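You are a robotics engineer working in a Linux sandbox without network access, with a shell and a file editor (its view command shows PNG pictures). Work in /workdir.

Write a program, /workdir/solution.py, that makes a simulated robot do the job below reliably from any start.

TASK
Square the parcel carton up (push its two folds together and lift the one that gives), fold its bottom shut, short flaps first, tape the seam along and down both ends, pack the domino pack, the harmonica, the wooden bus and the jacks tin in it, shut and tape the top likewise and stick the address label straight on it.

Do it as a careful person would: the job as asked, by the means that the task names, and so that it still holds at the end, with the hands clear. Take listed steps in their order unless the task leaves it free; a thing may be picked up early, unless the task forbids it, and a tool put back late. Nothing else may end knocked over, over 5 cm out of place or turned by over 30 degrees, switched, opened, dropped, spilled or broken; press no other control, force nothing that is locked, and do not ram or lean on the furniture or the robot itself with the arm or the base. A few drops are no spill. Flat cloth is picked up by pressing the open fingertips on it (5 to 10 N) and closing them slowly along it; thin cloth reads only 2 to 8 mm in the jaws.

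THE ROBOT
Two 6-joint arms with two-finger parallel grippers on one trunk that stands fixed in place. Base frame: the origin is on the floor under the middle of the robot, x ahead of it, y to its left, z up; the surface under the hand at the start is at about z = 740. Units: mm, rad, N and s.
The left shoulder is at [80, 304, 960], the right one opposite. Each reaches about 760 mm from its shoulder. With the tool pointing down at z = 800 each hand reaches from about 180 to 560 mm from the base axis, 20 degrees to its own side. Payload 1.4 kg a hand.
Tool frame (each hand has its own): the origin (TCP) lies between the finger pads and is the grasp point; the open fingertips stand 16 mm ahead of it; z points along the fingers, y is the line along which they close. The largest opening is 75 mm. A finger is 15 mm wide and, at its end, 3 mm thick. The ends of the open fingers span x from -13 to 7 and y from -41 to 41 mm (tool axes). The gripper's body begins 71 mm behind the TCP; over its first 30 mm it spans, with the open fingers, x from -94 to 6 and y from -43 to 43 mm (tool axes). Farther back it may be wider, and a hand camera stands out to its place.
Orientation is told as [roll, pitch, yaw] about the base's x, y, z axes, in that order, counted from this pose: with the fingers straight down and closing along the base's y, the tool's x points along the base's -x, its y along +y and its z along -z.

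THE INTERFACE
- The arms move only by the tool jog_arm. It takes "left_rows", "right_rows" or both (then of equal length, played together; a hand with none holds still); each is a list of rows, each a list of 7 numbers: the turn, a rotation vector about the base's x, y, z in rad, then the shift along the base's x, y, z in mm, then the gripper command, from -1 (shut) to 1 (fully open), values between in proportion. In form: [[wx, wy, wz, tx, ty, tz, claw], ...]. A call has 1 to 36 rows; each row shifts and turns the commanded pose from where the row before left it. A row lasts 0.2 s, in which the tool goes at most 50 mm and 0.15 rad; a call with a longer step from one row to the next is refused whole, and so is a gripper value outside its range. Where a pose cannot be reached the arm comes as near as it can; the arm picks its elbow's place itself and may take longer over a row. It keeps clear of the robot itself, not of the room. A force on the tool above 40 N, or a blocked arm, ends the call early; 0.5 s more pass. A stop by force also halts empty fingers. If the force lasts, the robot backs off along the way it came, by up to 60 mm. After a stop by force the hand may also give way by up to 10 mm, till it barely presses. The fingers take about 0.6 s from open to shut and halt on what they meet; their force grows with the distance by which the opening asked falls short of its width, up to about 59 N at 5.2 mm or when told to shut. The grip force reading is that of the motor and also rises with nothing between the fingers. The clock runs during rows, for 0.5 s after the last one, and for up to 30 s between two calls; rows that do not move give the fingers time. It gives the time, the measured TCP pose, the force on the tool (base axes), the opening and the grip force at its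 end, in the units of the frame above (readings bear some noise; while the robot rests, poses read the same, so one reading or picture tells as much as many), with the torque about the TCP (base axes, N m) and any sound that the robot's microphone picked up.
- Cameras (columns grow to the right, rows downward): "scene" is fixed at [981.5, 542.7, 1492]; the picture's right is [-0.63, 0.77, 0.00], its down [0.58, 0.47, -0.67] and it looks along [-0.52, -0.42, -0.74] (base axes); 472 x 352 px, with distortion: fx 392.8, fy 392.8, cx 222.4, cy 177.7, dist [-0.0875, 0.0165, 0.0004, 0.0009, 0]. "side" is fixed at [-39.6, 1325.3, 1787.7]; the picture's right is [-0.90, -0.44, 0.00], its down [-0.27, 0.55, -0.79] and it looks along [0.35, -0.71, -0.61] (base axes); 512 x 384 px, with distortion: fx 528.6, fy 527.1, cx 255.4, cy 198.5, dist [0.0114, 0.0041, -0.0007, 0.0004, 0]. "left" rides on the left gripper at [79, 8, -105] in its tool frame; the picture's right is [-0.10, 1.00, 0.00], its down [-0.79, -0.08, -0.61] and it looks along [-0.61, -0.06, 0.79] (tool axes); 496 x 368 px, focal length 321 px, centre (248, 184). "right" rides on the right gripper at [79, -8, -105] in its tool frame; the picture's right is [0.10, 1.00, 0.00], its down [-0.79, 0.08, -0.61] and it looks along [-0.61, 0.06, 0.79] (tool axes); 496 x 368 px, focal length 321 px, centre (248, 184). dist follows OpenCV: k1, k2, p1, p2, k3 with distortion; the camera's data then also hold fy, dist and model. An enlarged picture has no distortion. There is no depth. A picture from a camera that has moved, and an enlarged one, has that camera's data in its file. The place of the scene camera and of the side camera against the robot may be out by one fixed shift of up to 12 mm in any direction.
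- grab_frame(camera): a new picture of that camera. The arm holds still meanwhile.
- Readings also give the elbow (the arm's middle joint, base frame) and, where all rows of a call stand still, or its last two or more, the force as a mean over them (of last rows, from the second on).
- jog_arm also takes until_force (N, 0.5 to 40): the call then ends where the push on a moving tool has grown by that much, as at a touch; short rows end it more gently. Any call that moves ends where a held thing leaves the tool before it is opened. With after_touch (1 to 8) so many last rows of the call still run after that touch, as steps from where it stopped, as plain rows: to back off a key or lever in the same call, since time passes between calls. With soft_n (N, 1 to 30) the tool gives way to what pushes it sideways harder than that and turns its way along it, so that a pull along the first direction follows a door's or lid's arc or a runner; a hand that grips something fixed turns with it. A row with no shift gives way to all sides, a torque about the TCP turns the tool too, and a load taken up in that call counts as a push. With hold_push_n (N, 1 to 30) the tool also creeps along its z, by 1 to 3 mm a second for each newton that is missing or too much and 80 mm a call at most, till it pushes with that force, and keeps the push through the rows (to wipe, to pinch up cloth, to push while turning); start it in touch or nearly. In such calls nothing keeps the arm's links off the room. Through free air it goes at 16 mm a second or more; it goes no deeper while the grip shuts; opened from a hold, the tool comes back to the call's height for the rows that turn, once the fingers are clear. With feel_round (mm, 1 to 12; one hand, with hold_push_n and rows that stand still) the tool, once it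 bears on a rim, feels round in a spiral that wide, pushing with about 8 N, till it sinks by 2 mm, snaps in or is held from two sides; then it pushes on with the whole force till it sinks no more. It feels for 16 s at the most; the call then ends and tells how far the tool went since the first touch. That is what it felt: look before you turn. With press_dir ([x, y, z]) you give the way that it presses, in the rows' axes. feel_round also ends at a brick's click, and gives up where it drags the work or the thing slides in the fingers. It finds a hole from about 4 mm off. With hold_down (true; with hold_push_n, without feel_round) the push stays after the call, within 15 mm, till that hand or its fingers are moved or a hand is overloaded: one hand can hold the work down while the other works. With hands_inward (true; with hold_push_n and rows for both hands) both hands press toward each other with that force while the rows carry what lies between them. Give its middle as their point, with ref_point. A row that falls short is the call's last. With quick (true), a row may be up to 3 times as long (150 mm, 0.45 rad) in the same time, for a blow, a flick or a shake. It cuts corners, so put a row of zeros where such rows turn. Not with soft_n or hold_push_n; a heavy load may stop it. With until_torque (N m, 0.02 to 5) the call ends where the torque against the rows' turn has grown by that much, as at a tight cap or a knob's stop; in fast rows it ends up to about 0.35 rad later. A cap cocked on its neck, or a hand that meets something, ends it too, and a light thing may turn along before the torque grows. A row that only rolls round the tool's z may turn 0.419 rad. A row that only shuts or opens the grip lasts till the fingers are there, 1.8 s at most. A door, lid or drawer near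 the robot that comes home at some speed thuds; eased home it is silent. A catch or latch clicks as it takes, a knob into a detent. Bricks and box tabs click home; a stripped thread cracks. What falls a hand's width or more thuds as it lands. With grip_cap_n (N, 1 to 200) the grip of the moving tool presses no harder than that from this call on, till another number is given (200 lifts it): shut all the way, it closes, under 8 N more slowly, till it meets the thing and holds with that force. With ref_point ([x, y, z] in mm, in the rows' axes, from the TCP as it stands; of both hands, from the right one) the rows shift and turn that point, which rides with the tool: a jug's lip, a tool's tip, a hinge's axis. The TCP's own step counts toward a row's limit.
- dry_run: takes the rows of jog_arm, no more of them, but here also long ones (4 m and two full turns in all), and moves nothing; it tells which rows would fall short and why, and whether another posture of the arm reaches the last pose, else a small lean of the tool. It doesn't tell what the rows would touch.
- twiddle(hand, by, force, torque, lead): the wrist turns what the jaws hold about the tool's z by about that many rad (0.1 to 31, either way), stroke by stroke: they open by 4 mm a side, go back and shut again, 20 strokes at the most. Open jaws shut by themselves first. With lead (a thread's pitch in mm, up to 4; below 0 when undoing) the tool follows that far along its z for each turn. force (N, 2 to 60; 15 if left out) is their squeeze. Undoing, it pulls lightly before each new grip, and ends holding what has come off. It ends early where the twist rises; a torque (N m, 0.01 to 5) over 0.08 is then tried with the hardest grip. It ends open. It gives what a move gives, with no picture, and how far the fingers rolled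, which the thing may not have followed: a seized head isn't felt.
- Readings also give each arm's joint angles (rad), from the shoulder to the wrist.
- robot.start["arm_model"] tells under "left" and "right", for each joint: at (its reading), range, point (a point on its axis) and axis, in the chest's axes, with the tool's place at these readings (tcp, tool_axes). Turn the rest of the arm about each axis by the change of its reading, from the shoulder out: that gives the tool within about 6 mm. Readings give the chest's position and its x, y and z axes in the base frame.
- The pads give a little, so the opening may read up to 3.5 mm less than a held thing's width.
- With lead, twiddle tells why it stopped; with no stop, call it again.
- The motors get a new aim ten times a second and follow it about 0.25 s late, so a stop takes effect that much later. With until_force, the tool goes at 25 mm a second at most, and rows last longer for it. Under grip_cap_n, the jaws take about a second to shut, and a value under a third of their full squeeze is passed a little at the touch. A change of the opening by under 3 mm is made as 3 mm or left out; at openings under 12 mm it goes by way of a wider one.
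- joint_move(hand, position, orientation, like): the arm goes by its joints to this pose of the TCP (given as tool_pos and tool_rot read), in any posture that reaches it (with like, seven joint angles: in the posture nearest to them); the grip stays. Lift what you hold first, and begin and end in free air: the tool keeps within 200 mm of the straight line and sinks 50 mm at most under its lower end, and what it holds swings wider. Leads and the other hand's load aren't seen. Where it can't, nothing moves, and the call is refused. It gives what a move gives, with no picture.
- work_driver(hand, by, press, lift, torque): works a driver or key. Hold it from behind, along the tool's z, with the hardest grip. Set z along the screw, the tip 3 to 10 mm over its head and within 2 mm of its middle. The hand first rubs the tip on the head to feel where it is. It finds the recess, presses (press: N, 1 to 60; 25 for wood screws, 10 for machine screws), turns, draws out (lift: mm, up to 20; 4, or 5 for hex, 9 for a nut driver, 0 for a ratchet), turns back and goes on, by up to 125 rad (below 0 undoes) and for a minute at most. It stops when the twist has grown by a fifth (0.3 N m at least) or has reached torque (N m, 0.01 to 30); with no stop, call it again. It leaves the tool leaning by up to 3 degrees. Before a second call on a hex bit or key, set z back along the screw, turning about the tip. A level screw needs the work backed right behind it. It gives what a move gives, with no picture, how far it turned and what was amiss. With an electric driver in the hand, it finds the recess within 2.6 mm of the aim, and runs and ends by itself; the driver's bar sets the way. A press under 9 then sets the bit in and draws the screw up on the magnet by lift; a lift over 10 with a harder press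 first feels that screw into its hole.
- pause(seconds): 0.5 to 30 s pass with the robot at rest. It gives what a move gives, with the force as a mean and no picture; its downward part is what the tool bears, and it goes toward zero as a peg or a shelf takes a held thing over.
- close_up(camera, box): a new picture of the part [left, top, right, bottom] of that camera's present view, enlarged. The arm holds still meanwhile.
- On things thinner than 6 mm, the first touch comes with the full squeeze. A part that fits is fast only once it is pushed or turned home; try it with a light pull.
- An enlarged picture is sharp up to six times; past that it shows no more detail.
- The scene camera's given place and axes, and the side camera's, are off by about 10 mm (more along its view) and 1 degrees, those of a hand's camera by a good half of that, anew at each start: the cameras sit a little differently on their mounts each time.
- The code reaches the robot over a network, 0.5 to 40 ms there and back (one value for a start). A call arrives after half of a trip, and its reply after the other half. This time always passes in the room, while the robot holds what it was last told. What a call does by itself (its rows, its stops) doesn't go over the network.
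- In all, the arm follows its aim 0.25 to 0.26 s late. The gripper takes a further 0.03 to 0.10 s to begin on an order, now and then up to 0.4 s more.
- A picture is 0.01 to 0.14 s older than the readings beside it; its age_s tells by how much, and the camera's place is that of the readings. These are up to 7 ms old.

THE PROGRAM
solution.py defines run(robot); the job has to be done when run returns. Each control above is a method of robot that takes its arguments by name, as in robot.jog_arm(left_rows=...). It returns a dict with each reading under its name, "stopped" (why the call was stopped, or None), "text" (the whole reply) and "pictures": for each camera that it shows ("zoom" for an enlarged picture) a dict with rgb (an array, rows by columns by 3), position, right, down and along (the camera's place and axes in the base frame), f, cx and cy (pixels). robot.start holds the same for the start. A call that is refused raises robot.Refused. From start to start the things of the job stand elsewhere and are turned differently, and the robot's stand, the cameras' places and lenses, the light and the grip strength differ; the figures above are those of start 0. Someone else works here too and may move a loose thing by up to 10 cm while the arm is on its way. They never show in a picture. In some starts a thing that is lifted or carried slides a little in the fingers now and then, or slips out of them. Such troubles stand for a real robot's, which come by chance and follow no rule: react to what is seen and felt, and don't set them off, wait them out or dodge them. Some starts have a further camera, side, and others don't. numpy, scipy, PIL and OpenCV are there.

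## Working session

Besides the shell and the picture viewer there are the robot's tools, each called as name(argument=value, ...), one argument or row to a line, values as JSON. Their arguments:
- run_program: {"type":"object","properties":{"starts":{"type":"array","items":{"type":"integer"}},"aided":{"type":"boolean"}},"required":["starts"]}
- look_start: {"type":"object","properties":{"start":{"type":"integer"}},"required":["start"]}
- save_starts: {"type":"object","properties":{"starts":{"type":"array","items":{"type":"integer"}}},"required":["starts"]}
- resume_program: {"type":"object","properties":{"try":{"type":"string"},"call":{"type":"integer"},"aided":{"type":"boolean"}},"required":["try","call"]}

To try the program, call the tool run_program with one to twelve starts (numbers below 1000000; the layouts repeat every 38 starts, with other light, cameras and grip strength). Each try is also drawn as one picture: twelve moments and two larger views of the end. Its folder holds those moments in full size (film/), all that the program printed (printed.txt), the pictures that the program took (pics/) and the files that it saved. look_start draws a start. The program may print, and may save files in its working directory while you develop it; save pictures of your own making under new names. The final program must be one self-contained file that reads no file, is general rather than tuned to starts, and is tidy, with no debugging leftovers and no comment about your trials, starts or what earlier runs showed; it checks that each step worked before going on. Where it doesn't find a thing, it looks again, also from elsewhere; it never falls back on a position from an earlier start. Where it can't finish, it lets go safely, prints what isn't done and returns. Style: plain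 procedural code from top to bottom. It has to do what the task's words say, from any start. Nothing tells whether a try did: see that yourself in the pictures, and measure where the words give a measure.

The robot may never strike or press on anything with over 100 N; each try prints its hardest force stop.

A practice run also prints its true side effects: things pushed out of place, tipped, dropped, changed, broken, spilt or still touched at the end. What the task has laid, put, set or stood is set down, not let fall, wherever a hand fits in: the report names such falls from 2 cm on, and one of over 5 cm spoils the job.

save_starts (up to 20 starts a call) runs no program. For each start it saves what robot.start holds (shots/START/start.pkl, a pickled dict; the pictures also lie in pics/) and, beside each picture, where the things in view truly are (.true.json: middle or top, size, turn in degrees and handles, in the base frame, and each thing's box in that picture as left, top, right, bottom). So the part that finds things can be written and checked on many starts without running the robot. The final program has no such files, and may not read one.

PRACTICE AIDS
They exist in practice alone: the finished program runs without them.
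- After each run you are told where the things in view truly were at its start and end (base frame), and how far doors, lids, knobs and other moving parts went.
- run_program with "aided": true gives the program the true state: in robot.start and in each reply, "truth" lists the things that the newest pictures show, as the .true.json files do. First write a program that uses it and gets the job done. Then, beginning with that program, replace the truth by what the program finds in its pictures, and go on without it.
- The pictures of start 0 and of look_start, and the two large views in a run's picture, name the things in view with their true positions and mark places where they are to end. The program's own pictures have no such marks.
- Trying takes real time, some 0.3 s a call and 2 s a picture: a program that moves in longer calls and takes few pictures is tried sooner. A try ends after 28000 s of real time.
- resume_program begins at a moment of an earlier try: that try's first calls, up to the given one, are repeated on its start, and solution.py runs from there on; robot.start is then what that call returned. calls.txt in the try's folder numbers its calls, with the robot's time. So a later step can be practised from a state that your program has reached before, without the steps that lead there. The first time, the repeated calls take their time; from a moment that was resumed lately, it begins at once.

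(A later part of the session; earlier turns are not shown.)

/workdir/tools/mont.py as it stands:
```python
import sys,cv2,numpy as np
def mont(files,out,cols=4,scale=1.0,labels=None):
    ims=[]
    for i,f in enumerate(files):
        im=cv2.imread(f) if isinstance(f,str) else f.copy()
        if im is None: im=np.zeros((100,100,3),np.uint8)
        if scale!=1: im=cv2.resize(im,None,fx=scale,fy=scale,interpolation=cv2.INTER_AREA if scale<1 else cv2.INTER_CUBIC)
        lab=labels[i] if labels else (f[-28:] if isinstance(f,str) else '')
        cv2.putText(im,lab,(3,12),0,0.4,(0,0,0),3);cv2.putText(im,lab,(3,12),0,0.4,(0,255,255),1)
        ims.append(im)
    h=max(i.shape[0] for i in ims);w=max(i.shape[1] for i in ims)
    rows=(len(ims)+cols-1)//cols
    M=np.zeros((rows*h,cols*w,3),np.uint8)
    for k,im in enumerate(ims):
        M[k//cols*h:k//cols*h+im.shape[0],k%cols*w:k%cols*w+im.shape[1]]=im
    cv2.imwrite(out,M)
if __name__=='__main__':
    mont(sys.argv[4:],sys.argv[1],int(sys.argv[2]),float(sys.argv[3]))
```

View /workdir/v/a.png

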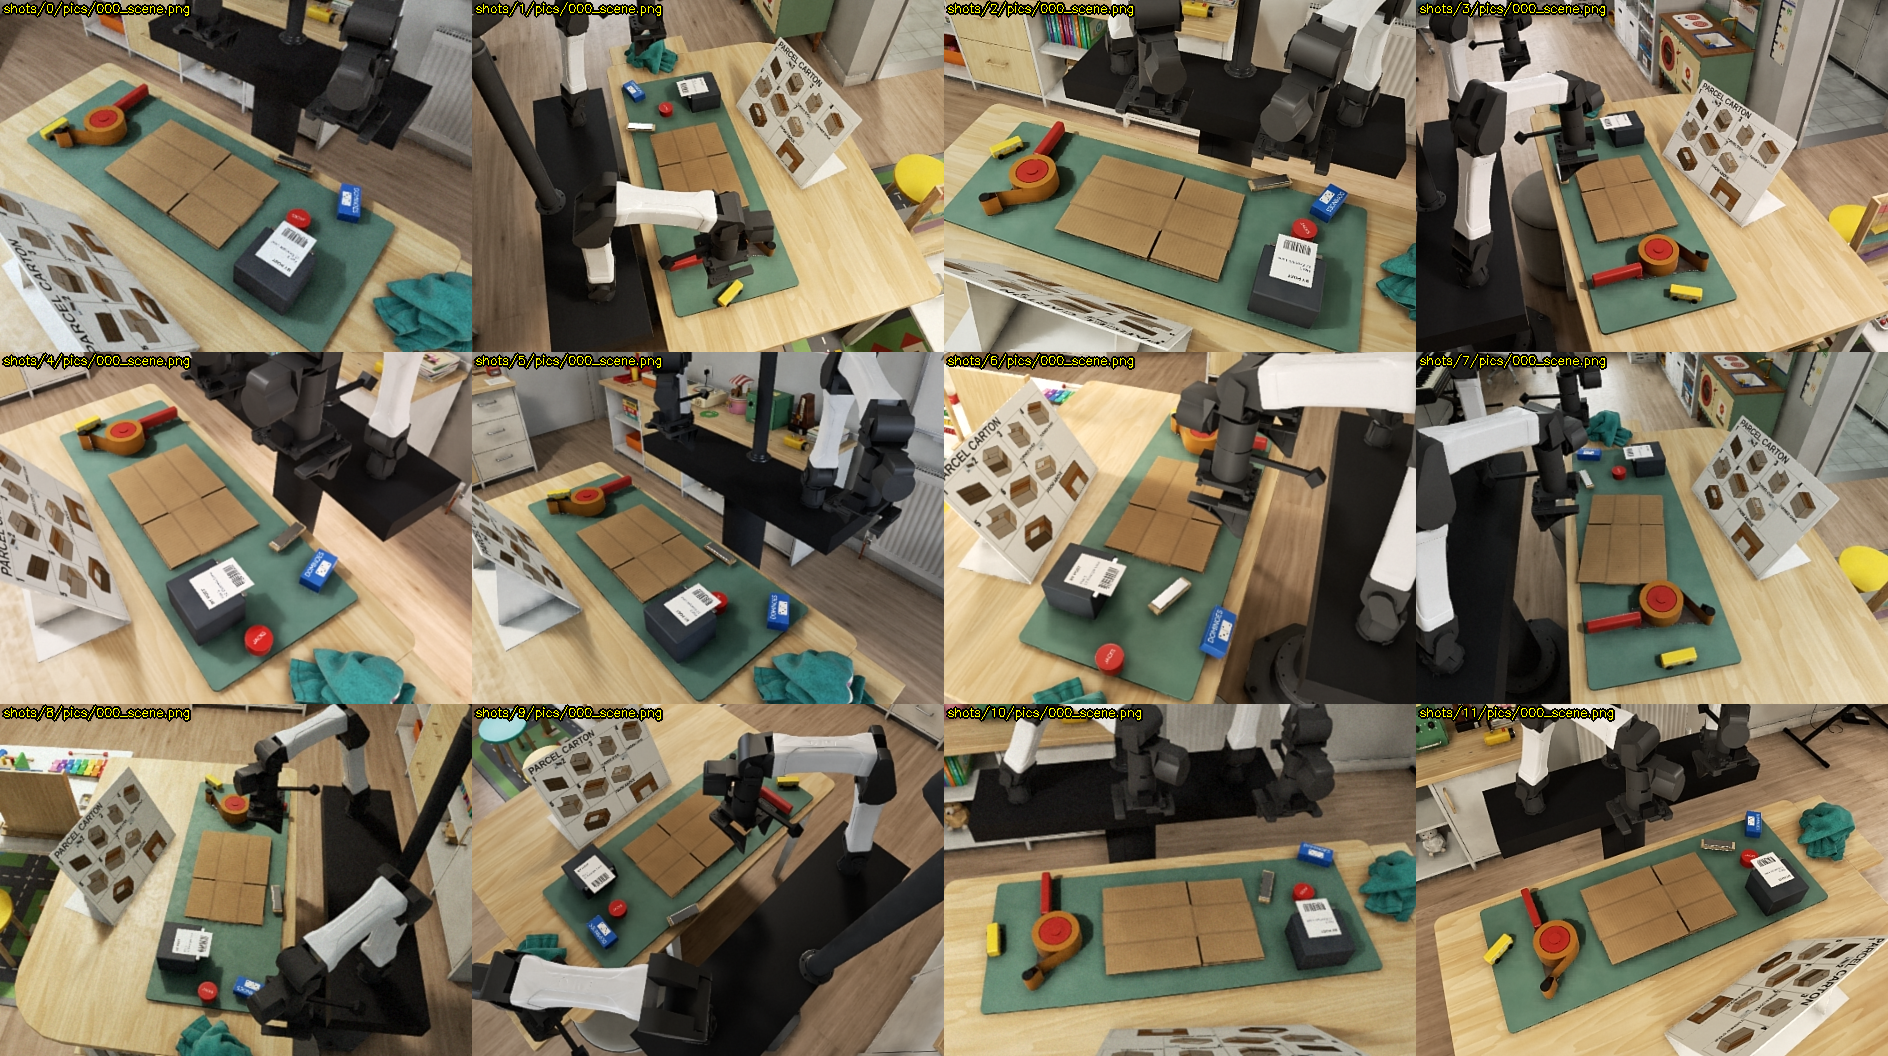

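```bash
cd /workdir; cat > solution.py <<'E'
import numpy as np, os, json
from scipy.spatial.transform import Rotation as Rot
R0=np.diag([-1.,1,-1])
def Rm(rpy): return Rot.from_euler('xyz',rpy).as_matrix()
def run(robot):
    print(os.getcwd(), os.listdir('.'))
    print([m for m in dir(robot) if not m.startswith('_')])
    s=robot.start
    print(json.dumps(s.get('truth'))[:3000])
    st={'s':s}
    def go(h,p,rpy,g=1):
        s=st['s']
        p0=np.array(s[h+'_tool_pos']);r0=Rm(s[h+'_tool_rot'])
        w=Rot.from_matrix(Rm(rpy)@r0.T).as_rotvec();d=np.array(p)-p0
        n=int(max(np.linalg.norm(d)/40,np.linalg.norm(w)/.12))+1
        r=robot.jog_arm(**{h+'_rows':[list(w/n)+list(d/n)+[g]]*n})
        st['s']=r
        print(r['text']);print(r.keys())
        return r
    go('right',[400,-200,950],[0,0,0])
    r=robot.grab_frame(camera='right')
    go('right',[520,-200,900],[0,0.3,0])
    r=robot.grab_frame(camera='right')
    go('left',[560,100,1050],[0,-0.7,0])
    r=robot.grab_frame(camera='left')
    print(r.keys(), r['text'])
    r=robot.close_up(camera='left',box=[0,0,496,368])
    print(r['text'],{k:(v if k!='rgb' else v.shape) for k,v in r['pictures']['zoom'].items()})
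    r=robot.close_up(camera='scene',box=[30,70,170,170])
    r=robot.close_up(camera='side',box=[90,80,220,190])
E
```

```text
(no output)
```

run_program(
  starts=[0],
  aided=true,
)

```text
start 0: the program ran to its end; ended at 5 s after 9 calls; force stops 0; side effects: none; picture: runs/003_start0/film.png
truly, at the start (base frame, mm): parcel carton middle [517.0, 148.0, 751.0], turned -89.0 degrees; domino pack middle [355.0, 418.0, 763.0], turned 24.0 degrees; parcel carton inside top [477.0, 148.0, 827.0], turned -89.0 degrees; harmonica middle [328.0, 251.0, 757.0], turned 107.0 degrees; wooden bus middle [631.0, -331.0, 764.0], turned 180.0 degrees; jacks tin middle [474.0, 353.0, 763.0], turned -79.0 degrees; address label middle [582.0, 384.0, 824.0], turned -89.0 degrees; parcel carton back bottom flap middle [435.0, -3.0, 760.0], turned to 0.0 degrees (shut 90.0, open 0.0); parcel carton right bottom flap middle [439.0, -38.0, 753.0], turned to -0.0 degrees (shut 90.0, open 0.0); parcel carton left bottom flap middle [437.0, 182.0, 757.0], turned to 0.0 degrees (shut 90.0, open 0.0); parcel carton front bottom flap middle [433.0, 147.0, 751.0], turned to 0.0 degrees (shut 90.0, open 0.0); parcel carton back wall middle [519.0, -2.0, 760.0], turned to 178.0 degrees (shut 90.0, open 0.0); parcel carton left wall middle [517.0, 183.0, 757.0], turned to 2.0 degrees (shut 90.0, open 0.0); label feeder middle [615.0, 384.0, 786.0], turned -89.0 degrees; packing board middle [518.0, 73.0, 744.0], turned -89.0 degrees; red tape gun middle [505.0, -228.0, 778.0], turned 3.0 degrees
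truly, at the end (base frame, mm): parcel carton middle [517.0, 148.0, 751.0], turned -89.0 degrees; domino pack middle [355.0, 418.0, 763.0], turned 24.0 degrees; parcel carton inside top [477.0, 148.0, 827.0], turned -89.0 degrees; harmonica middle [328.0, 251.0, 757.0], turned 107.0 degrees; wooden bus middle [631.0, -331.0, 764.0], turned 180.0 degrees; jacks tin middle [474.0, 353.0, 763.0], turned -79.0 degrees; address label middle [582.0, 384.0, 824.0], turned -89.0 degrees; red tape gun middle [505.0, -228.0, 778.0], turned 3.0 degrees; parcel carton right bottom flap middle [439.0, -38.0, 753.0], turned to -0.0 degrees (shut 90.0, open 0.0); parcel carton right wall middle [519.0, -37.0, 753.0], turned to 2.0 degrees (shut 90.0, open 0.0); parcel carton back bottom flap middle [435.0, -3.0, 760.0], turned to 0.0 degrees (shut 90.0, open 0.0); parcel carton back wall middle [519.0, -2.0, 760.0], turned to 178.0 degrees (shut 90.0, open 0.0); parcel carton right top flap middle [599.0, -36.0, 753.0], turned to -0.0 degrees (shut 90.0, open 0.0); parcel carton front top flap middle [601.0, 149.0, 751.0], turned to 0.0 degrees (shut 90.0, open 0.0); parcel carton left top flap middle [596.0, 184.0, 757.0], turned to 0.0 degrees (shut 90.0, open 0.0); parcel carton left wall middle [517.0, 183.0, 757.0], turned to 2.0 degrees (shut 90.0, open 0.0)
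truly, parts that move: parcel carton back bottom flap turns from 90 (shut) to 0 (open) degrees: 0 at the start, 0 to 0 on the way, 0 at the end; parcel carton right bottom flap turns from 90 (shut) to 0 (open) degrees: -0 at the start, -0 to -0 on the way, -0 at the end; parcel carton left bottom flap turns from 90 (shut) to 0 (open) degrees: 0 at the start, 0 to 0 on the way, 0 at the end; parcel carton front bottom flap turns from 90 (shut) to 0 (open) degrees: 0 at the start, 0 to 0 on the way, 0 at the end; parcel carton back wall turns from 90 (shut) to 0 (open) degrees: 178 at the start, 178 to 178 on the way, 178 at the end; parcel carton left wall turns from 90 (shut) to 0 (open) degrees: 2 at the start, 2 to 2 on the way, 2 at the end; parcel carton back top flap turns from 90 (shut) to 0 (open) degrees: 0 at the start, 0 to 0 on the way, 0 at the end; parcel carton right wall turns from 90 (shut) to 0 (open) degrees: 2 at the start, 2 to 2 on the way, 2 at the end
ight_gripper_force: 0.0
right_joint angles: [0.223, 0.81, 0.0, 0.902, 1.525, 1.55, 0.223]
right_elbow: [266.0, -253.1, 1142.1]
right hand out of reach, approached as far as the arm can: row 2 (row 2: joint 4 at its end (1 is at the shoulder); short by 19.0 mm and 0.052 rad)
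right joints allow a turn about the tool's z of: [1.745, -2.269]
chest position: [-0.2, 0.0, 960.1]
chest axes: [[1.0, 0.0, 0.0], [0.0, 1.0, 0.0], [0.0, 0.0, 1.0]]
dict_keys(['stopped', 'text', 'time_s', 'left_tool_pos', 'left_tool_rot', 'left_force', 'left_ft_torque', 'left_grip_width', 'left_gripper_force', 'left_joint angles', 'left_elbow', 'right_tool_pos', 'right_tool_rot', 'right_force', 'right_ft_torque', 'right_grip_width', 'right_gripper_force', 'right_joint angles', 'right_elbow', 'right hand out of reach, approached as far as the arm can', "right joints allow a turn about the tool's z of", 'chest position', 'chest axes', 'truth', 'pictures'])
time_s: 5.3
left_tool_pos: [561.7, 98.2, 1047.6]
left_tool_rot: [0.005, -0.693, -0.009]
left_force: [-0.9, 0.8, -1.6]
left_ft_torque: [-0.02, 0.02, -0.04]
left_grip_width: 74.9
left_gripper_force: 0.1
left_joint angles: [0.44, 0.777, 0.0, 0.564, 1.157, 1.845, 0.34]
left_elbow: [245.0, 213.1, 1148.0]
right_tool_pos: [443.5, -199.5, 932.2]
right_tool_rot: [-0.002, 0.098, -0.002]
right_force: [-2.2, -0.6, -0.1]
right_ft_torque: [0.0, 0.0, -0.04]
right_grip_width: 74.9
right_gripper_force: 0.1
right_joint angles: [0.223, 0.81, 0.0, 0.902, 1.525, 1.55, 0.223]
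right_elbow: [266.0, -253.1, 1142.1]
left joints allow a turn about the tool's z of: [2.443, -1.745]
chest position: [-0.2, 0.0, 960.1]
chest axes: [[1.0, 0.0, 0.0], [0.0, 1.0, 0.0], [0.0, 0.0, 1.0]]
dict_keys(['stopped', 'text', 'time_s', 'left_tool_pos', 'left_tool_rot', 'left_force', 'left_ft_torque', 'left_grip_width', 'left_gripper_force', 'left_joint angles', 'left_elbow', 'right_tool_pos', 'right_tool_rot', 'right_force', 'right_ft_torque', 'right_grip_width', 'right_gripper_force', 'right_joint angles', 'right_elbow', "left joints allow a turn about the tool's z of", 'chest position', 'chest axes', 'truth', 'pictures'])
dict_keys(['stopped', 'text', 'taken', 'truth', 'pictures']) taken
1.00 times; it has an f, cx and cy of its own {'position': array([ 435.1,  106.8, 1077.9]), 'right': array([0.0827, 0.9944, 0.067 ]), 'down': array([ 0.2177, -0.0835,  0.9724]), 'along': array([ 0.9725, -0.0658, -0.2233]), 'f': 321.4, 'cx': 248.0, 'cy': 184.0, 'age_s': 0.039, 'rgb': (368, 496, 3)}
```

```bash
cd /workdir; ls -R runs | head -80; head -c 6000 runs/003_start0/printed.txt; cat runs/003_start0/calls.txt
```

```text
runs:
003_start0

runs/003_start0:
calls.txt
film
film.png
pics
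printed.txt
solution.py

runs/003_start0/film:
00_0s.png
01_0s.png
02_0s.png
03_5s.png
04_5s.png
05_5s.png
06_5s.png
07_5s.png
08_5s.png
09_5s.png
10_5s.png
11_5s.png

runs/003_start0/pics:
000_left.json
000_left.png
000_right.json
000_right.png
000_scene.json
000_scene.png
000_side.json
000_side.png
002_right.json
002_right.png
004_right.json
004_right.png
007_left.json
007_left.png
008_zoom.json
008_zoom.png
009_zoom.json
009_zoom.png
010_zoom.json
010_zoom.png
/workdir/runs/003_start0 ['.link', 'solution.py', 'printed.txt', 'pics']
['Refused', 'start']
[{"name": "parcel carton", "centre": [517.0, 148.0, 751.0], "size": [220.0, 91.0, 4.0], "yaw": -89.0, "tilt": 0, "foot_top_z": [749.0, 752.0]}, {"name": "domino pack", "centre": [355.0, 418.0, 763.0], "size": [90.0, 46.0, 28.0], "yaw": 24.0, "tilt": 0, "foot_top_z": [749.0, 777.0]}, {"name": "parcel carton inside", "top": [477.0, 148.0, 827.0], "size": [208.0, 138.0], "yaw": -89.0}, {"name": "harmonica", "centre": [328.0, 251.0, 757.0], "size": [102.0, 28.0, 20.0], "yaw": 107.0, "tilt": 17, "foot_top_z": [739.0, 775.0]}, {"name": "wooden bus", "centre": [631.0, -331.0, 764.0], "size": [80.0, 36.0, 30.0], "yaw": 180.0, "tilt": 0, "foot_top_z": [749.0, 779.0]}, {"name": "jacks tin", "centre": [474.0, 353.0, 763.0], "size": [52.0, 52.0, 28.0], "yaw": -79.0, "tilt": 0, "foot_top_z": [749.0, 777.0]}, {"name": "address label", "centre": [582.0, 384.0, 824.0], "size": [76.0, 100.0, 0.0], "yaw": -89.0, "tilt": 0, "foot_top_z": [823.0, 825.0]}, {"name": "parcel carton back bottom flap", "centre": [435.0, -3.0, 760.0], "handles": [[406.0, -39.0, 760.0]], "moves": "turns", "axis": [0.01, -1.0, 0.0], "pivot": [473.0, -2.0, 760.0], "now": 0.0, "shut_open": [90.0, 0.0]}, {"name": "parcel carton right bottom flap", "centre": [439.0, -38.0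, 753.0], "handles": [[409.0, -14.0, 753.0]], "moves": "turns", "axis": [-0.01, 1.0, -0.03], "pivot": [478.0, -37.0, 753.0], "now": -0.0, "shut_open": [90.0, 0.0]}, {"name": "parcel carton left bottom flap", "centre": [437.0, 182.0, 757.0], "handles": [[407.0, 158.0, 758.0]], "moves": "turns", "axis": [0.01, -1.0, 0.03], "pivot": [475.0, 183.0, 757.0], "now": 0.0, "shut_open": [90.0, 0.0]}, {"name": "parcel carton front bottom flap", "centre": [433.0, 147.0, 751.0], "handles": [[403.0, 182.0, 751.0]], "moves": "turns", "axis": [-0.01, 1.0, 0.0], "pivot": [471.0, 148.0, 751.0], "now": 0.0, "shut_open": [90.0, 0.0]}, {"name": "parcel carton back wall", "centre": [519.0, -2.0, 760.0], "moves": "turns", "axis": [-1.0, -0.01, 0.0], "pivot": [520.0, -112.0, 758.0], "now": 178.0, "shut_open": [90.0, 0.0]}, {"name": "parcel carton left wall", "centre": [517.0, 183.0, 757.0], "moves": "turns", "axis": [-1.0, -0.01, 0.0], "pivot": [518.0, 108.0, 758.0], "now": 2.0, "shut_open": [90.0, 0.0]}, {"name": "label feeder", "centre": [615.0, 384.0, 786.0], "size": [120.0, 118.0, 75.0], "yaw": -89.0, "tilt": 0, "foot_top_z": [749.0, 824.0]}, {"name": "packing board", "centre": [518.0, 73.0, 744.0], "size": [920.0, 360.0, 9.0], "yaw": -89.0, "tilt": 0, "foot_top_z": [740.0, 749.0]}, {"name": "red tape gun", "centre": [505.0, -228.0, 778.0], "size": [307.0, 125.0, 58.0], "yaw": 3.0, "tilt": 0, "foot_top_z": [749.0, 807.0], "handles": [[413.0, -250.0, 778.0]]}]
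time_s: 1.8
left_tool_pos: [346.8, 367.7, 965.6]
left_tool_rot: [0.007, -0.004, -0.005]
left_force: [0.0, -0.3, 0.0]
left_ft_torque: [0.02, 0.0, 0.0]
left_grip_width: 74.9
left_gripper_force: 0.0
left_joint angles: [-0.197, 0.246, 0.0, 1.604, 1.286, 1.578, -0.202]
left_elbow: [143.1, 317.2, 1215.7]
right_tool_pos: [402.0, -199.9, 949.8]
right_tool_rot: [-0.002, -0.005, -0.002]
right_force: [-3.3, -0.5, -1.9]
right_ft_torque: [0.01, -0.01, 0.0]
right_grip_width: 74.9
right_gripper_force: 0.1
right_joint angles: [0.255, 0.496, 0.0, 1.325, 1.318, 1.574, 0.258]
right_elbow: [200.9, -262.8, 1191.9]
right joints allow a turn about the tool's z of: [1.745, -2.443]
chest position: [-0.2, 0.0, 960.1]
chest axes: [[1.0, 0.0, 0.0], [0.0, 1.0, 0.0], [0.0, 0.0, 1.0]]
dict_keys(['stopped', 'text', 'time_s', 'left_tool_pos', 'left_tool_rot', 'left_force', 'left_ft_torque', 'left_grip_width', 'left_gripper_force', 'left_joint angles', 'left_elbow', 'right_tool_pos', 'right_tool_rot', 'right_force', 'right_ft_torque', 'right_grip_width', 'right_gripper_force', 'right_joint angles', 'right_elbow', "right joints allow a turn about the tool's z of", 'chest position', 'chest axes', 'truth', 'pictures'])
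time_s: 2.7
left_tool_pos: [346.8, 367.8, 965.6]
left_tool_rot: [0.007, -0.004, -0.005]
left_force: [0.4, -0.4, -0.7]
left_ft_torque: [0.02, 0.0, -0.01]
left_grip_width: 74.9
left_gripper_force: 0.1
left_joint angles: [-0.199, 0.246, 0.0, 1.604, 1.286, 1.578, -0.202]
left_elbow: [143.1, 317.2, 1215.7]
right_tool_pos: [443.5, -199.4, 932.1]
right_tool_rot: [-0.002, 0.1, 0.0]
right_force: [-4.8, -0.1, -0.6]
right_ft_torque: [0.02, 0.02, 0.02]
right_grip_width: 74.9
right_gripper_force: 0.0
right_joint angles: [0.223, 0.81, 0.0, 0.902, 1.525, 1.55, 0.223]
right_elbow: [266.0, -253.1, 1142.1]
right hand out of reach, approached as far as the arm can: row 2 (row 2: joint 4 at its end (1 is at the shoulder); short by 19.0 mm and 0.052 rad)
right joints allow a turn about the tool's z of: [1.745, -2.269]
chest position: [-0.2, 0.0, 960.1]
chest axes: [[1.0, 0.0, 0.0], [0.0, 1.0, 0.0], [0.0, 0.0, 1.0]]
dict_keys(['stopped', 'text', 'time_s', 'left_tool_pos', 'left_tool_rot', 'left_force', 'left_ft_torque', 'left_grip_width', 'left_gripper_force', 'left_joint angles', 'left_elbow', 'right_tool_pos', 'right_tool_rot', 'right_force', 'right_ft_torque', 'right_grip_width', 'right_gripper_force', 'right_joint angles', 'right_elbow', 'right hand out of reach, approached as far as the arm can', "right joints allow a turn about the tool's z of", 'chest position', 'chest axes', 'truth', 'pictures'])
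time_s: 5.3
left_tool_pos: [561.7, 98.2, 1047.6]
left_tool_rot: [0.005, -0.693, -0.009]
left_force: [-0.9, 0.8, -1.6]
left_ft_torque: [-0.02, 0.02, -0.04]
left_grip_width: 74.9
left_gripper_force: 0.1
left_joint angles: [0.44, 0.777, 0.0, 0.564, 1.157, 1.845, 0.34]
left_elbow: [245.0, 213.1, 1148.0]
right_tool_pos: [443.5, -199.5, 932.2]
right_tool_rot: [-0.002, 0.098, -0.002]
right_force: [-2.2, -0.6, -0.1]
right_ft_torque: [0.0, 0.0, -0.04]
right_grip_width: 74.9
right_gripper_force: 0.1
right_joint angles: [0.223, 0.81, 0.0, 0.902, 1.525, 1.55, 0.223]
right_elbow: [266.0, -253.1, 11 1.8 s jog_arm
2 1.8 s grab_frame
3 2.7 s jog_arm
4 2.8 s grab_frame
5 5.3 s jog_arm
6 5.3 s grab_frame
7 5.4 s close_up
8 5.4 s close_up
9 5.4 s close_up
```

```bash
cd /workdir; python3 tools/mont.py v/a.png 3 1.25 runs/003_start0/pics/00[2-9]*.png runs/003_start0/pics/010*.png
```

```text
(no output)
```

View /workdir/v/a.png

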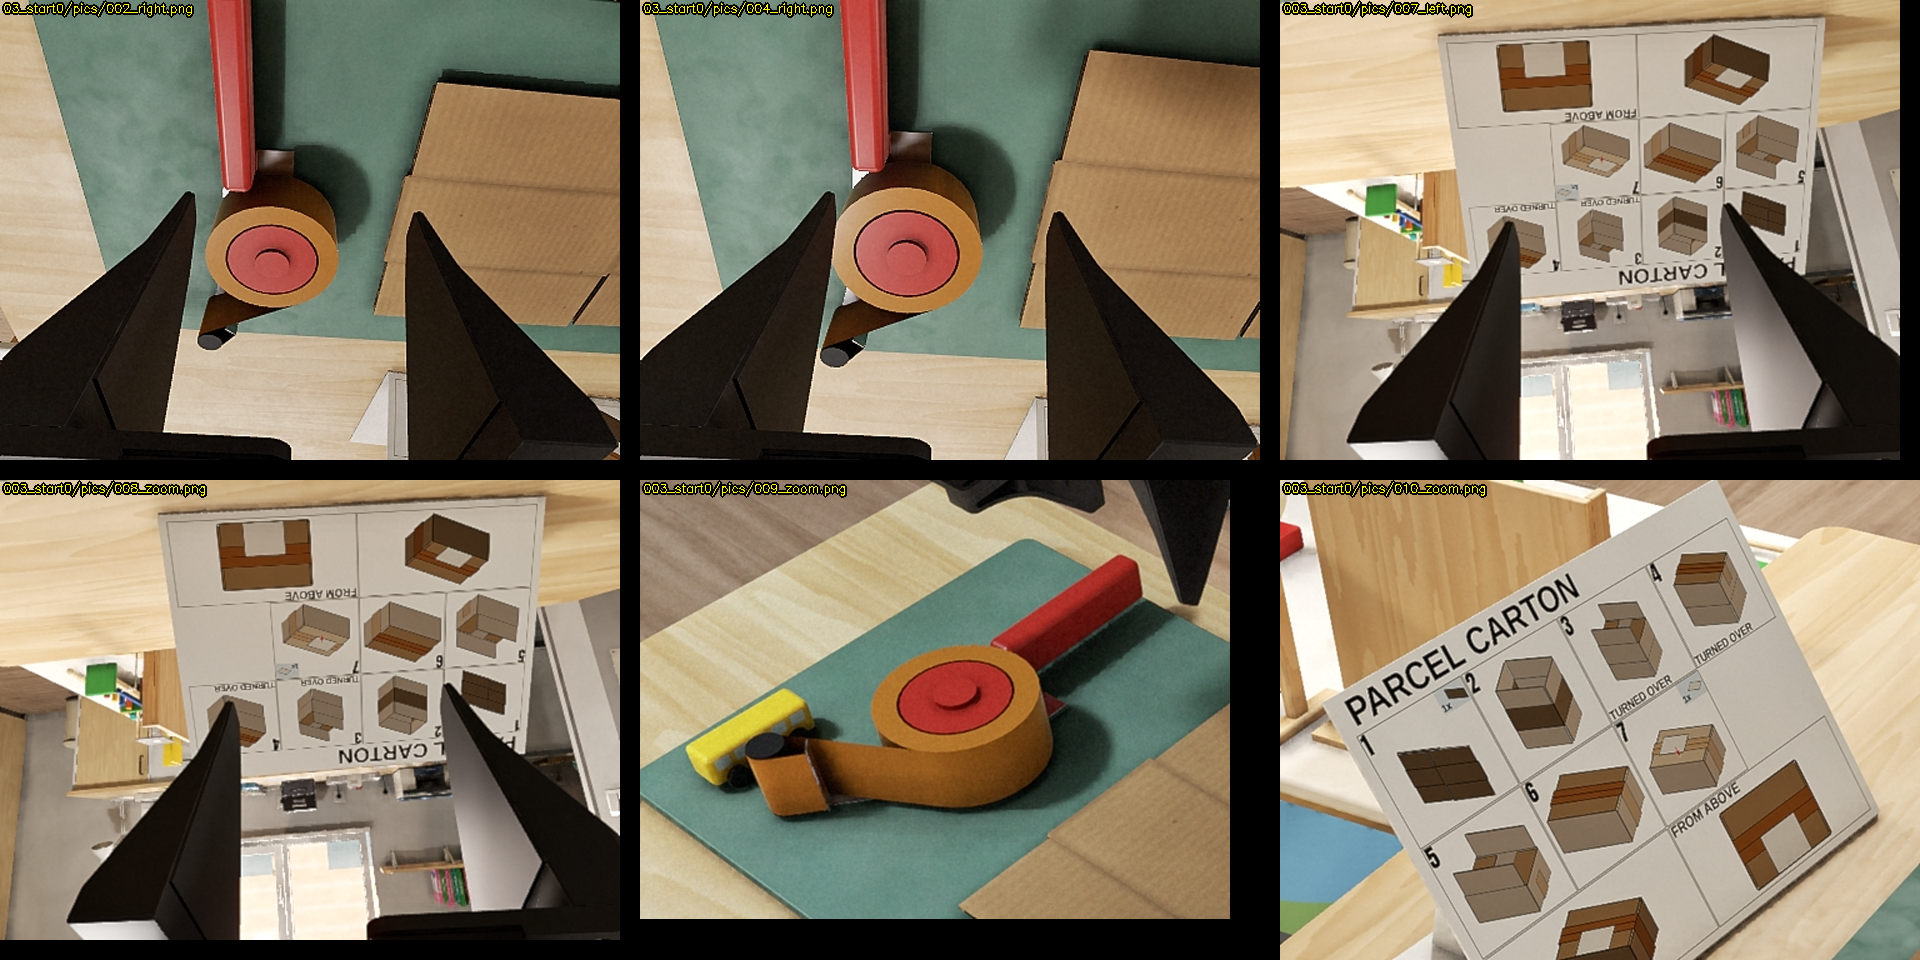

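View /workdir/runs/003_start0/film.png

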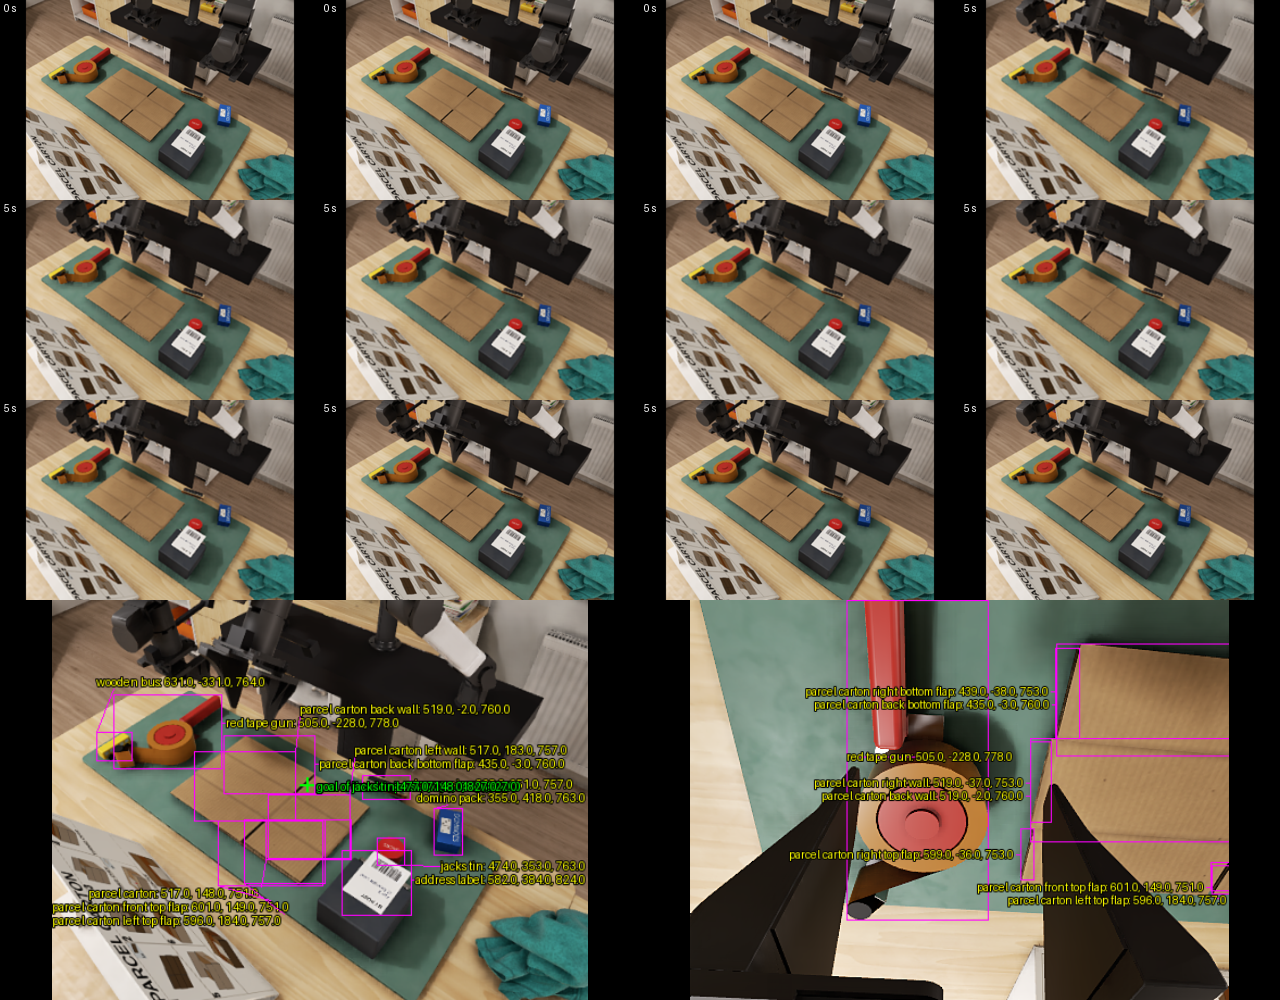

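```bash
cd /workdir; cat > tools/kin.py <<'E'
import numpy as np, pickle
from scipy.spatial.transform import Rotation as Rot
def load(s=0):
    return pickle.load(open(f'/workdir/shots/{s}/start.pkl','rb'))
def rot(a,t):
    a=np.asarray(a,float);a=a/np.linalg.norm(a)
    K=np.array([[0,-a[2],a[1]],[a[2],0,-a[0]],[-a[1],a[0],0]])
    return np.eye(3)+np.sin(t)*K+(1-np.cos(t))*K@K
IDX=[0,1,3,4,5,6]
def zero_model(m,chest):
    # model re-expressed at a canonical reading
    q0=np.array([0,0,0,np.pi/2,np.pi/2,np.pi/2,0])
    R=np.eye(3);t=np.zeros(3);P=[];A=[]
    for i in IDX:
        p=np.array(m['point'][i]);a=np.array(m['axis'][i])
        P.append(R@p+t+chest);A.append(R@a/np.linalg.norm(a))
        Ri=rot(a,q0[i]-m['at'][i]);t=R@(p-Ri@p)+t;R=R@Ri
    return np.array(P),np.array(A),R@np.array(m['tcp'])+t+chest,R@np.array(m['tool_axes']).T
if __name__=='__main__':
    np.set_printoptions(precision=3,suppress=True)
    for s in (0,1,2):
        d=load(s)
        for h in ('left','right'):
            print(s,h,d[h+'_tool_pos'],d[h+'_tool_rot'])
            P,A,t,R=zero_model(d['arm_model'][h],np.array([0,0,960.]))
            print(np.c_[P,A]);print(t,R.round(3).tolist())
    for s in range(38):
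        d=load(s);print(s,d['left_tool_pos'],d['right_tool_pos'],d['pictures']['scene']['position'],d['pictures']['side']['position'],d['pictures']['left']['f'],d['pictures']['right']['f'])
E
python3 tools/kin.py
```

```text
0 left [346.8, 367.7, 965.6] [0.007, -0.004, -0.005]
[[  60.     300.     919.1      0.       0.      -1.   ]
 [  79.984  299.97   960.       0.       1.       0.   ]
 [  80.     299.997 1223.992    0.       1.       0.   ]
 [ 324.983  299.944 1283.928    0.       1.      -0.   ]
 [ 364.55   300.001 1209.955    1.      -0.      -0.   ]
 [ 325.055  299.93  1174.627    0.      -0.       1.   ]]
[ 281.047  300.033 1043.657] [[-1.0, 0.0, -0.0], [0.0, 1.0, 0.0], [0.0, 0.0, -1.0]]
0 right [270.7, -36.2, 966.0] [0.009, 0.0, 0.005]
[[  60.    -300.     919.1      0.       0.       1.   ]
 [  80.014 -299.954  960.       0.       1.       0.   ]
 [  80.012 -300.039 1223.976    0.       1.      -0.   ]
 [ 325.04  -300.025 1283.929    0.       1.      -0.   ]
 [ 364.56  -300.003 1209.993   -1.       0.       0.   ]
 [ 325.033 -300.026 1174.626   -0.       0.      -1.   ]]
[ 281.031 -300.065 1043.724] [[-1.0, 0.0, -0.0], [0.0, 1.0, 0.0], [0.0, 0.0, -1.0]]
1 left [295.1, 432.5, 1018.1] [0.007, -0.004, 0.006]
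[[  60.     300.     919.1      0.       0.      -1.   ]
 [  79.996  299.97   960.      -0.       1.       0.   ]
 [  80.009  299.952 1223.953   -0.       1.       0.   ]
 [ 324.971  299.995 1283.963   -0.       1.       0.   ]
 [ 364.465  300.069 1210.02     1.       0.      -0.   ]
 [ 324.969  300.037 1174.66     0.      -0.       1.   ]]
[ 280.954  300.066 1043.696] [[-1.0, -0.0, -0.0], [-0.0, 1.0, 0.0], [0.0, 0.0, -1.0]]
1 right [313.0, -352.1, 962.5] [-0.007, 0.005, -0.005]
[[  60.    -300.     919.1      0.       0.       1.   ]
 [  79.991 -300.004  960.       0.       1.       0.   ]
 [  79.974 -300.012 1224.044    0.       1.       0.   ]
 [ 325.093 -299.982 1283.964    0.       1.       0.   ]
 [ 364.494 -300.045 1210.035   -1.       0.       0.   ]
 [ 325.012 -300.003 1174.662   -0.       0.      -1.   ]]
[ 281.046 -300.051 1043.711] [[-1.0, 0.0, -0.0], [-0.0, 1.0, 0.0], [0.0, 0.0, -1.0]]
2 left [351.5, 180.2, 965.7] [-0.007, -0.003, -0.005]
[[  60.     300.     919.1      0.       0.      -1.   ]
 [  79.958  299.967  960.      -0.       1.       0.   ]
 [  80.007  299.953 1224.041   -0.       1.      -0.   ]
 [ 324.988  300.017 1284.011   -0.       1.      -0.   ]
 [ 364.56   299.984 1209.975    1.       0.      -0.   ]
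 [ 325.039  300.043 1174.708    0.       0.       1.   ]]
[ 280.963  299.992 1043.665] [[-1.0, -0.0, -0.0], [-0.0, 1.0, -0.0], [0.0, -0.0, -1.0]]
2 right [323.8, -84.0, 965.9] [0.009, -0.004, 0.0]
[[  60.    -300.     919.1      0.       0.       1.   ]
 [  80.03  -299.962  960.       0.       1.       0.   ]
 [  80.003 -299.941 1223.992    0.       1.       0.   ]
 [ 325.009 -299.961 1283.971    0.       1.       0.   ]
 [ 364.527 -300.024 1209.965   -1.       0.      -0.   ]
 [ 325.005 -299.997 1174.667    0.       0.      -1.   ]]
[ 280.973 -300.005 1043.707] [[-1.0, 0.0, 0.0], [0.0, 1.0, 0.0], [0.0, 0.0, -1.0]]
0 [346.8, 367.7, 965.6] [270.7, -36.2, 966.0] [ 981.5  542.7 1492. ] [ -39.6 1325.3 1787.7] 321.4 321.4
1 [295.1, 432.5, 1018.1] [313.0, -352.1, 962.5] [ 188.5 -723.9 1894.7] [ 786.6  538.4 1627.7] 321.4 321.4
2 [351.5, 180.2, 965.7] [323.8, -84.0, 965.9] [ 978.3  171.7 1524.7] [-444.  -977.2 2032.7] 321.4 321.4
3 [224.1, 500.6, 965.9] [319.5, -96.9, 965.8] [  202.3 -1013.4  1707.5] [1271.3 -203.8 1502.2] 321.4 321.4
4 [318.5, 332.5, 1024.0] [273.0, -10.1, 966.4] [ 722.4  700.1 1480.8] [ 135.6 -640.9 1483.5] 321.4 321.4
5 [200.2, 517.8, 964.5] [272.4, -29.9, 995.3] [ 902.6  742.6 1420.1] [ 318.3 -761.8 1419.9] 321.4 321.4
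6 [319.7, 229.1, 965.9] [271.6, -36.2, 965.6] [ 260.4  746.4 1454.2] [1235.    -8.7 1457.2] 321.4 321.4
7 [315.7, 337.0, 965.5] [272.2, -19.4, 966.1] [ 403.3 -599.4 1490.4] [1065.8  514.9 1491.9] 321.4 321.4
8 [243.7, 486.5, 965.7] [313.6, -116.0, 966.1] [ 379.5  868.8 1916.1] [1118.  -225.8 1659. ] 321.4 321.4
9 [249.2, 477.5, 993.6] [262.9, -73.5, 1013.0] [  39.8  363.5 1725.7] [ 174.9 -803.1 1479.7] 321.4 321.4
10 [325.9, 325.0, 965.5] [274.3, 15.5, 966.1] [1030.4  -36.  1642.7] [ 172.3  260.2 2152. ] 321.4 321.4
11 [299.1, 146.0, 1025.3] [320.7, -97.5, 965.6] [ 955.4 -358.6 1654.6] [-656.1 1273.9 2183.4] 321.4 321.4
12 [235.7, 318.2, 965.3] [272.6, 14.3, 966.3] [ 460.5  668.5 1538.1] [-231.3  813.2 2210.9] 321.4 321.4
13 [202.7, 520.1, 966.5] [271.2, -33.2, 966.1] [ 179.9  608.2 1673.6] [ -30.3 1033.8 2254.1] 321.4 321.4
14 [273.0, 286.0, 965.4] [272.2, 26.0, 966.2] [ 891.9  542.8 1529.8] [ -96.7 1253.9 2012.8] 321.4 321.4
15 [311.3, 395.5, 965.4] [273.5, 25.4, 965.5] [ 908.3  367.1 1646.2] [ -84.5 -776.1 2245.9] 321.4 321.4
16 [302.4, 141.1, 1017.1] [278.5, -432.4, 964.4] [ 181.4 -602.1 1658.3] [ 247.5  637.8 1499.6] 321.4 321.4
17 [312.2, 243.2, 1014.8] [268.2, -51.4, 965.7] [ 189.6 1401.1 1726.5] [ 362.9  657.3 1524.9] 321.4 321.4
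18 [361.8, 280.2, 965.7] [324.5, -83.1, 965.8] [1064.5  -13.6 1575. ] [ 202.4 -734.7 1573.7] 321.4 321.4
19 [306.6, 131.3, 965.9] [319.4, -98.1, 965.9] [ 245.6 -698.1 1624. ] [ 967.9  489.6 1891.4] 321.4 321.4
20 [282.4, 342.5, 965.4] [272.5, -15.2, 966.2] [1078.8   82.7 1557.7] [-155.3 1116.2 2069.5] 321.4 321.4
21 [290.1, 392.0, 965.8] [274.0, 17.7, 965.5] [ 997.1  610.7 1393.2] [  72.6 1062.6 1653. ] 321.4 321.4
22 [337.4, 278.5, 965.6] [267.5, -60.5, 1006.4] [1306.9  126.5 1848.8] [ 270.9 -740.1 1496.1] 321.4 321.4
23 [309.3, 125.6, 965.7] [317.1, -109.2, 965.7] [ 489.7 -743.2 1617.4] [1053.5  481.5 1880.3] 321.4 321.4
24 [237.4, 488.5, 994.8] [263.2, -68.2, 965.8] [ 337.9  581.8 1682.2] [1094.2  373.8 1507.8] 321.4 321.4
25 [217.2, 506.2, 965.6] [271.4, -32.8, 965.9] [ 209.1 -621.9 1638.4] [ 695.3  647.9 1638.4] 321.4 321.4
26 [327.9, 221.9, 965.4] [322.7, -91.1, 965.9] [1028.8 -625.1 1920.5] [  71.   863.9 2260.5] 321.4 321.4
27 [253.5, 470.5, 965.2] [301.6, -143.0, 965.5] [ 310.3 -860.8 1484.5] [  157.3 -1526.6  1805.7] 321.4 321.4
28 [303.2, 253.0, 965.6] [266.7, -63.6, 965.5] [1162.7  146.3 1499.6] [  95.1 -644.  1498.9] 321.4 321.4
29 [303.2, 141.9, 1003.7] [278.4, -435.7, 1016.9] [  14.  -771.4 1909.3] [ 742.  -504.8 1636. ] 321.4 321.4
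30 [275.6, 285.1, 1000.5] [271.1, -29.1, 965.9] [1103.3  109.8 1552.7] [ 202.9 -885.4 1790.6] 321.4 321.4
31 [281.4, 397.4, 965.4] [271.5, 13.4, 966.4] [ 912.8  477.9 1575.7] [ 361.7 -589.6 1575.2] 321.4 321.4
32 [258.1, 375.1, 965.5] [273.3, -1.9, 966.2] [ 811.6  758.6 1466.4] [-409.9 1152.7 1904. ] 321.4 321.4
33 [304.3, 286.8, 965.4] [270.1, -38.8, 965.9] [ 354.3 -647.3 1541. ] [1088.1   86.6 1592.1] 321.4 321.4
34 [291.6, 161.8, 993.4] [309.6, -125.2, 965.8] [ 918.3  301.2 1631.3] [ 320.   443.3 1630.4] 321.4 321.4
35 [245.1, 479.1, 964.7] [308.2, -132.4, 966.0] [1042.8 -128.4 1619.6] [ 189.8  628.4 1619.4] 321.4 321.4
36 [300.4, 146.1, 1025.7] [265.5, -63.2, 966.0] [ 352.9  703.  1386.9] [ 287.9 1344.5 1769.2] 321.4 321.4
37 [332.5, 283.8, 965.5] [301.8, -390.4, 963.2] [-449.2 1423.9 2327.6] [ 756.5 -627.3 1520.7] 321.4 321.4
```

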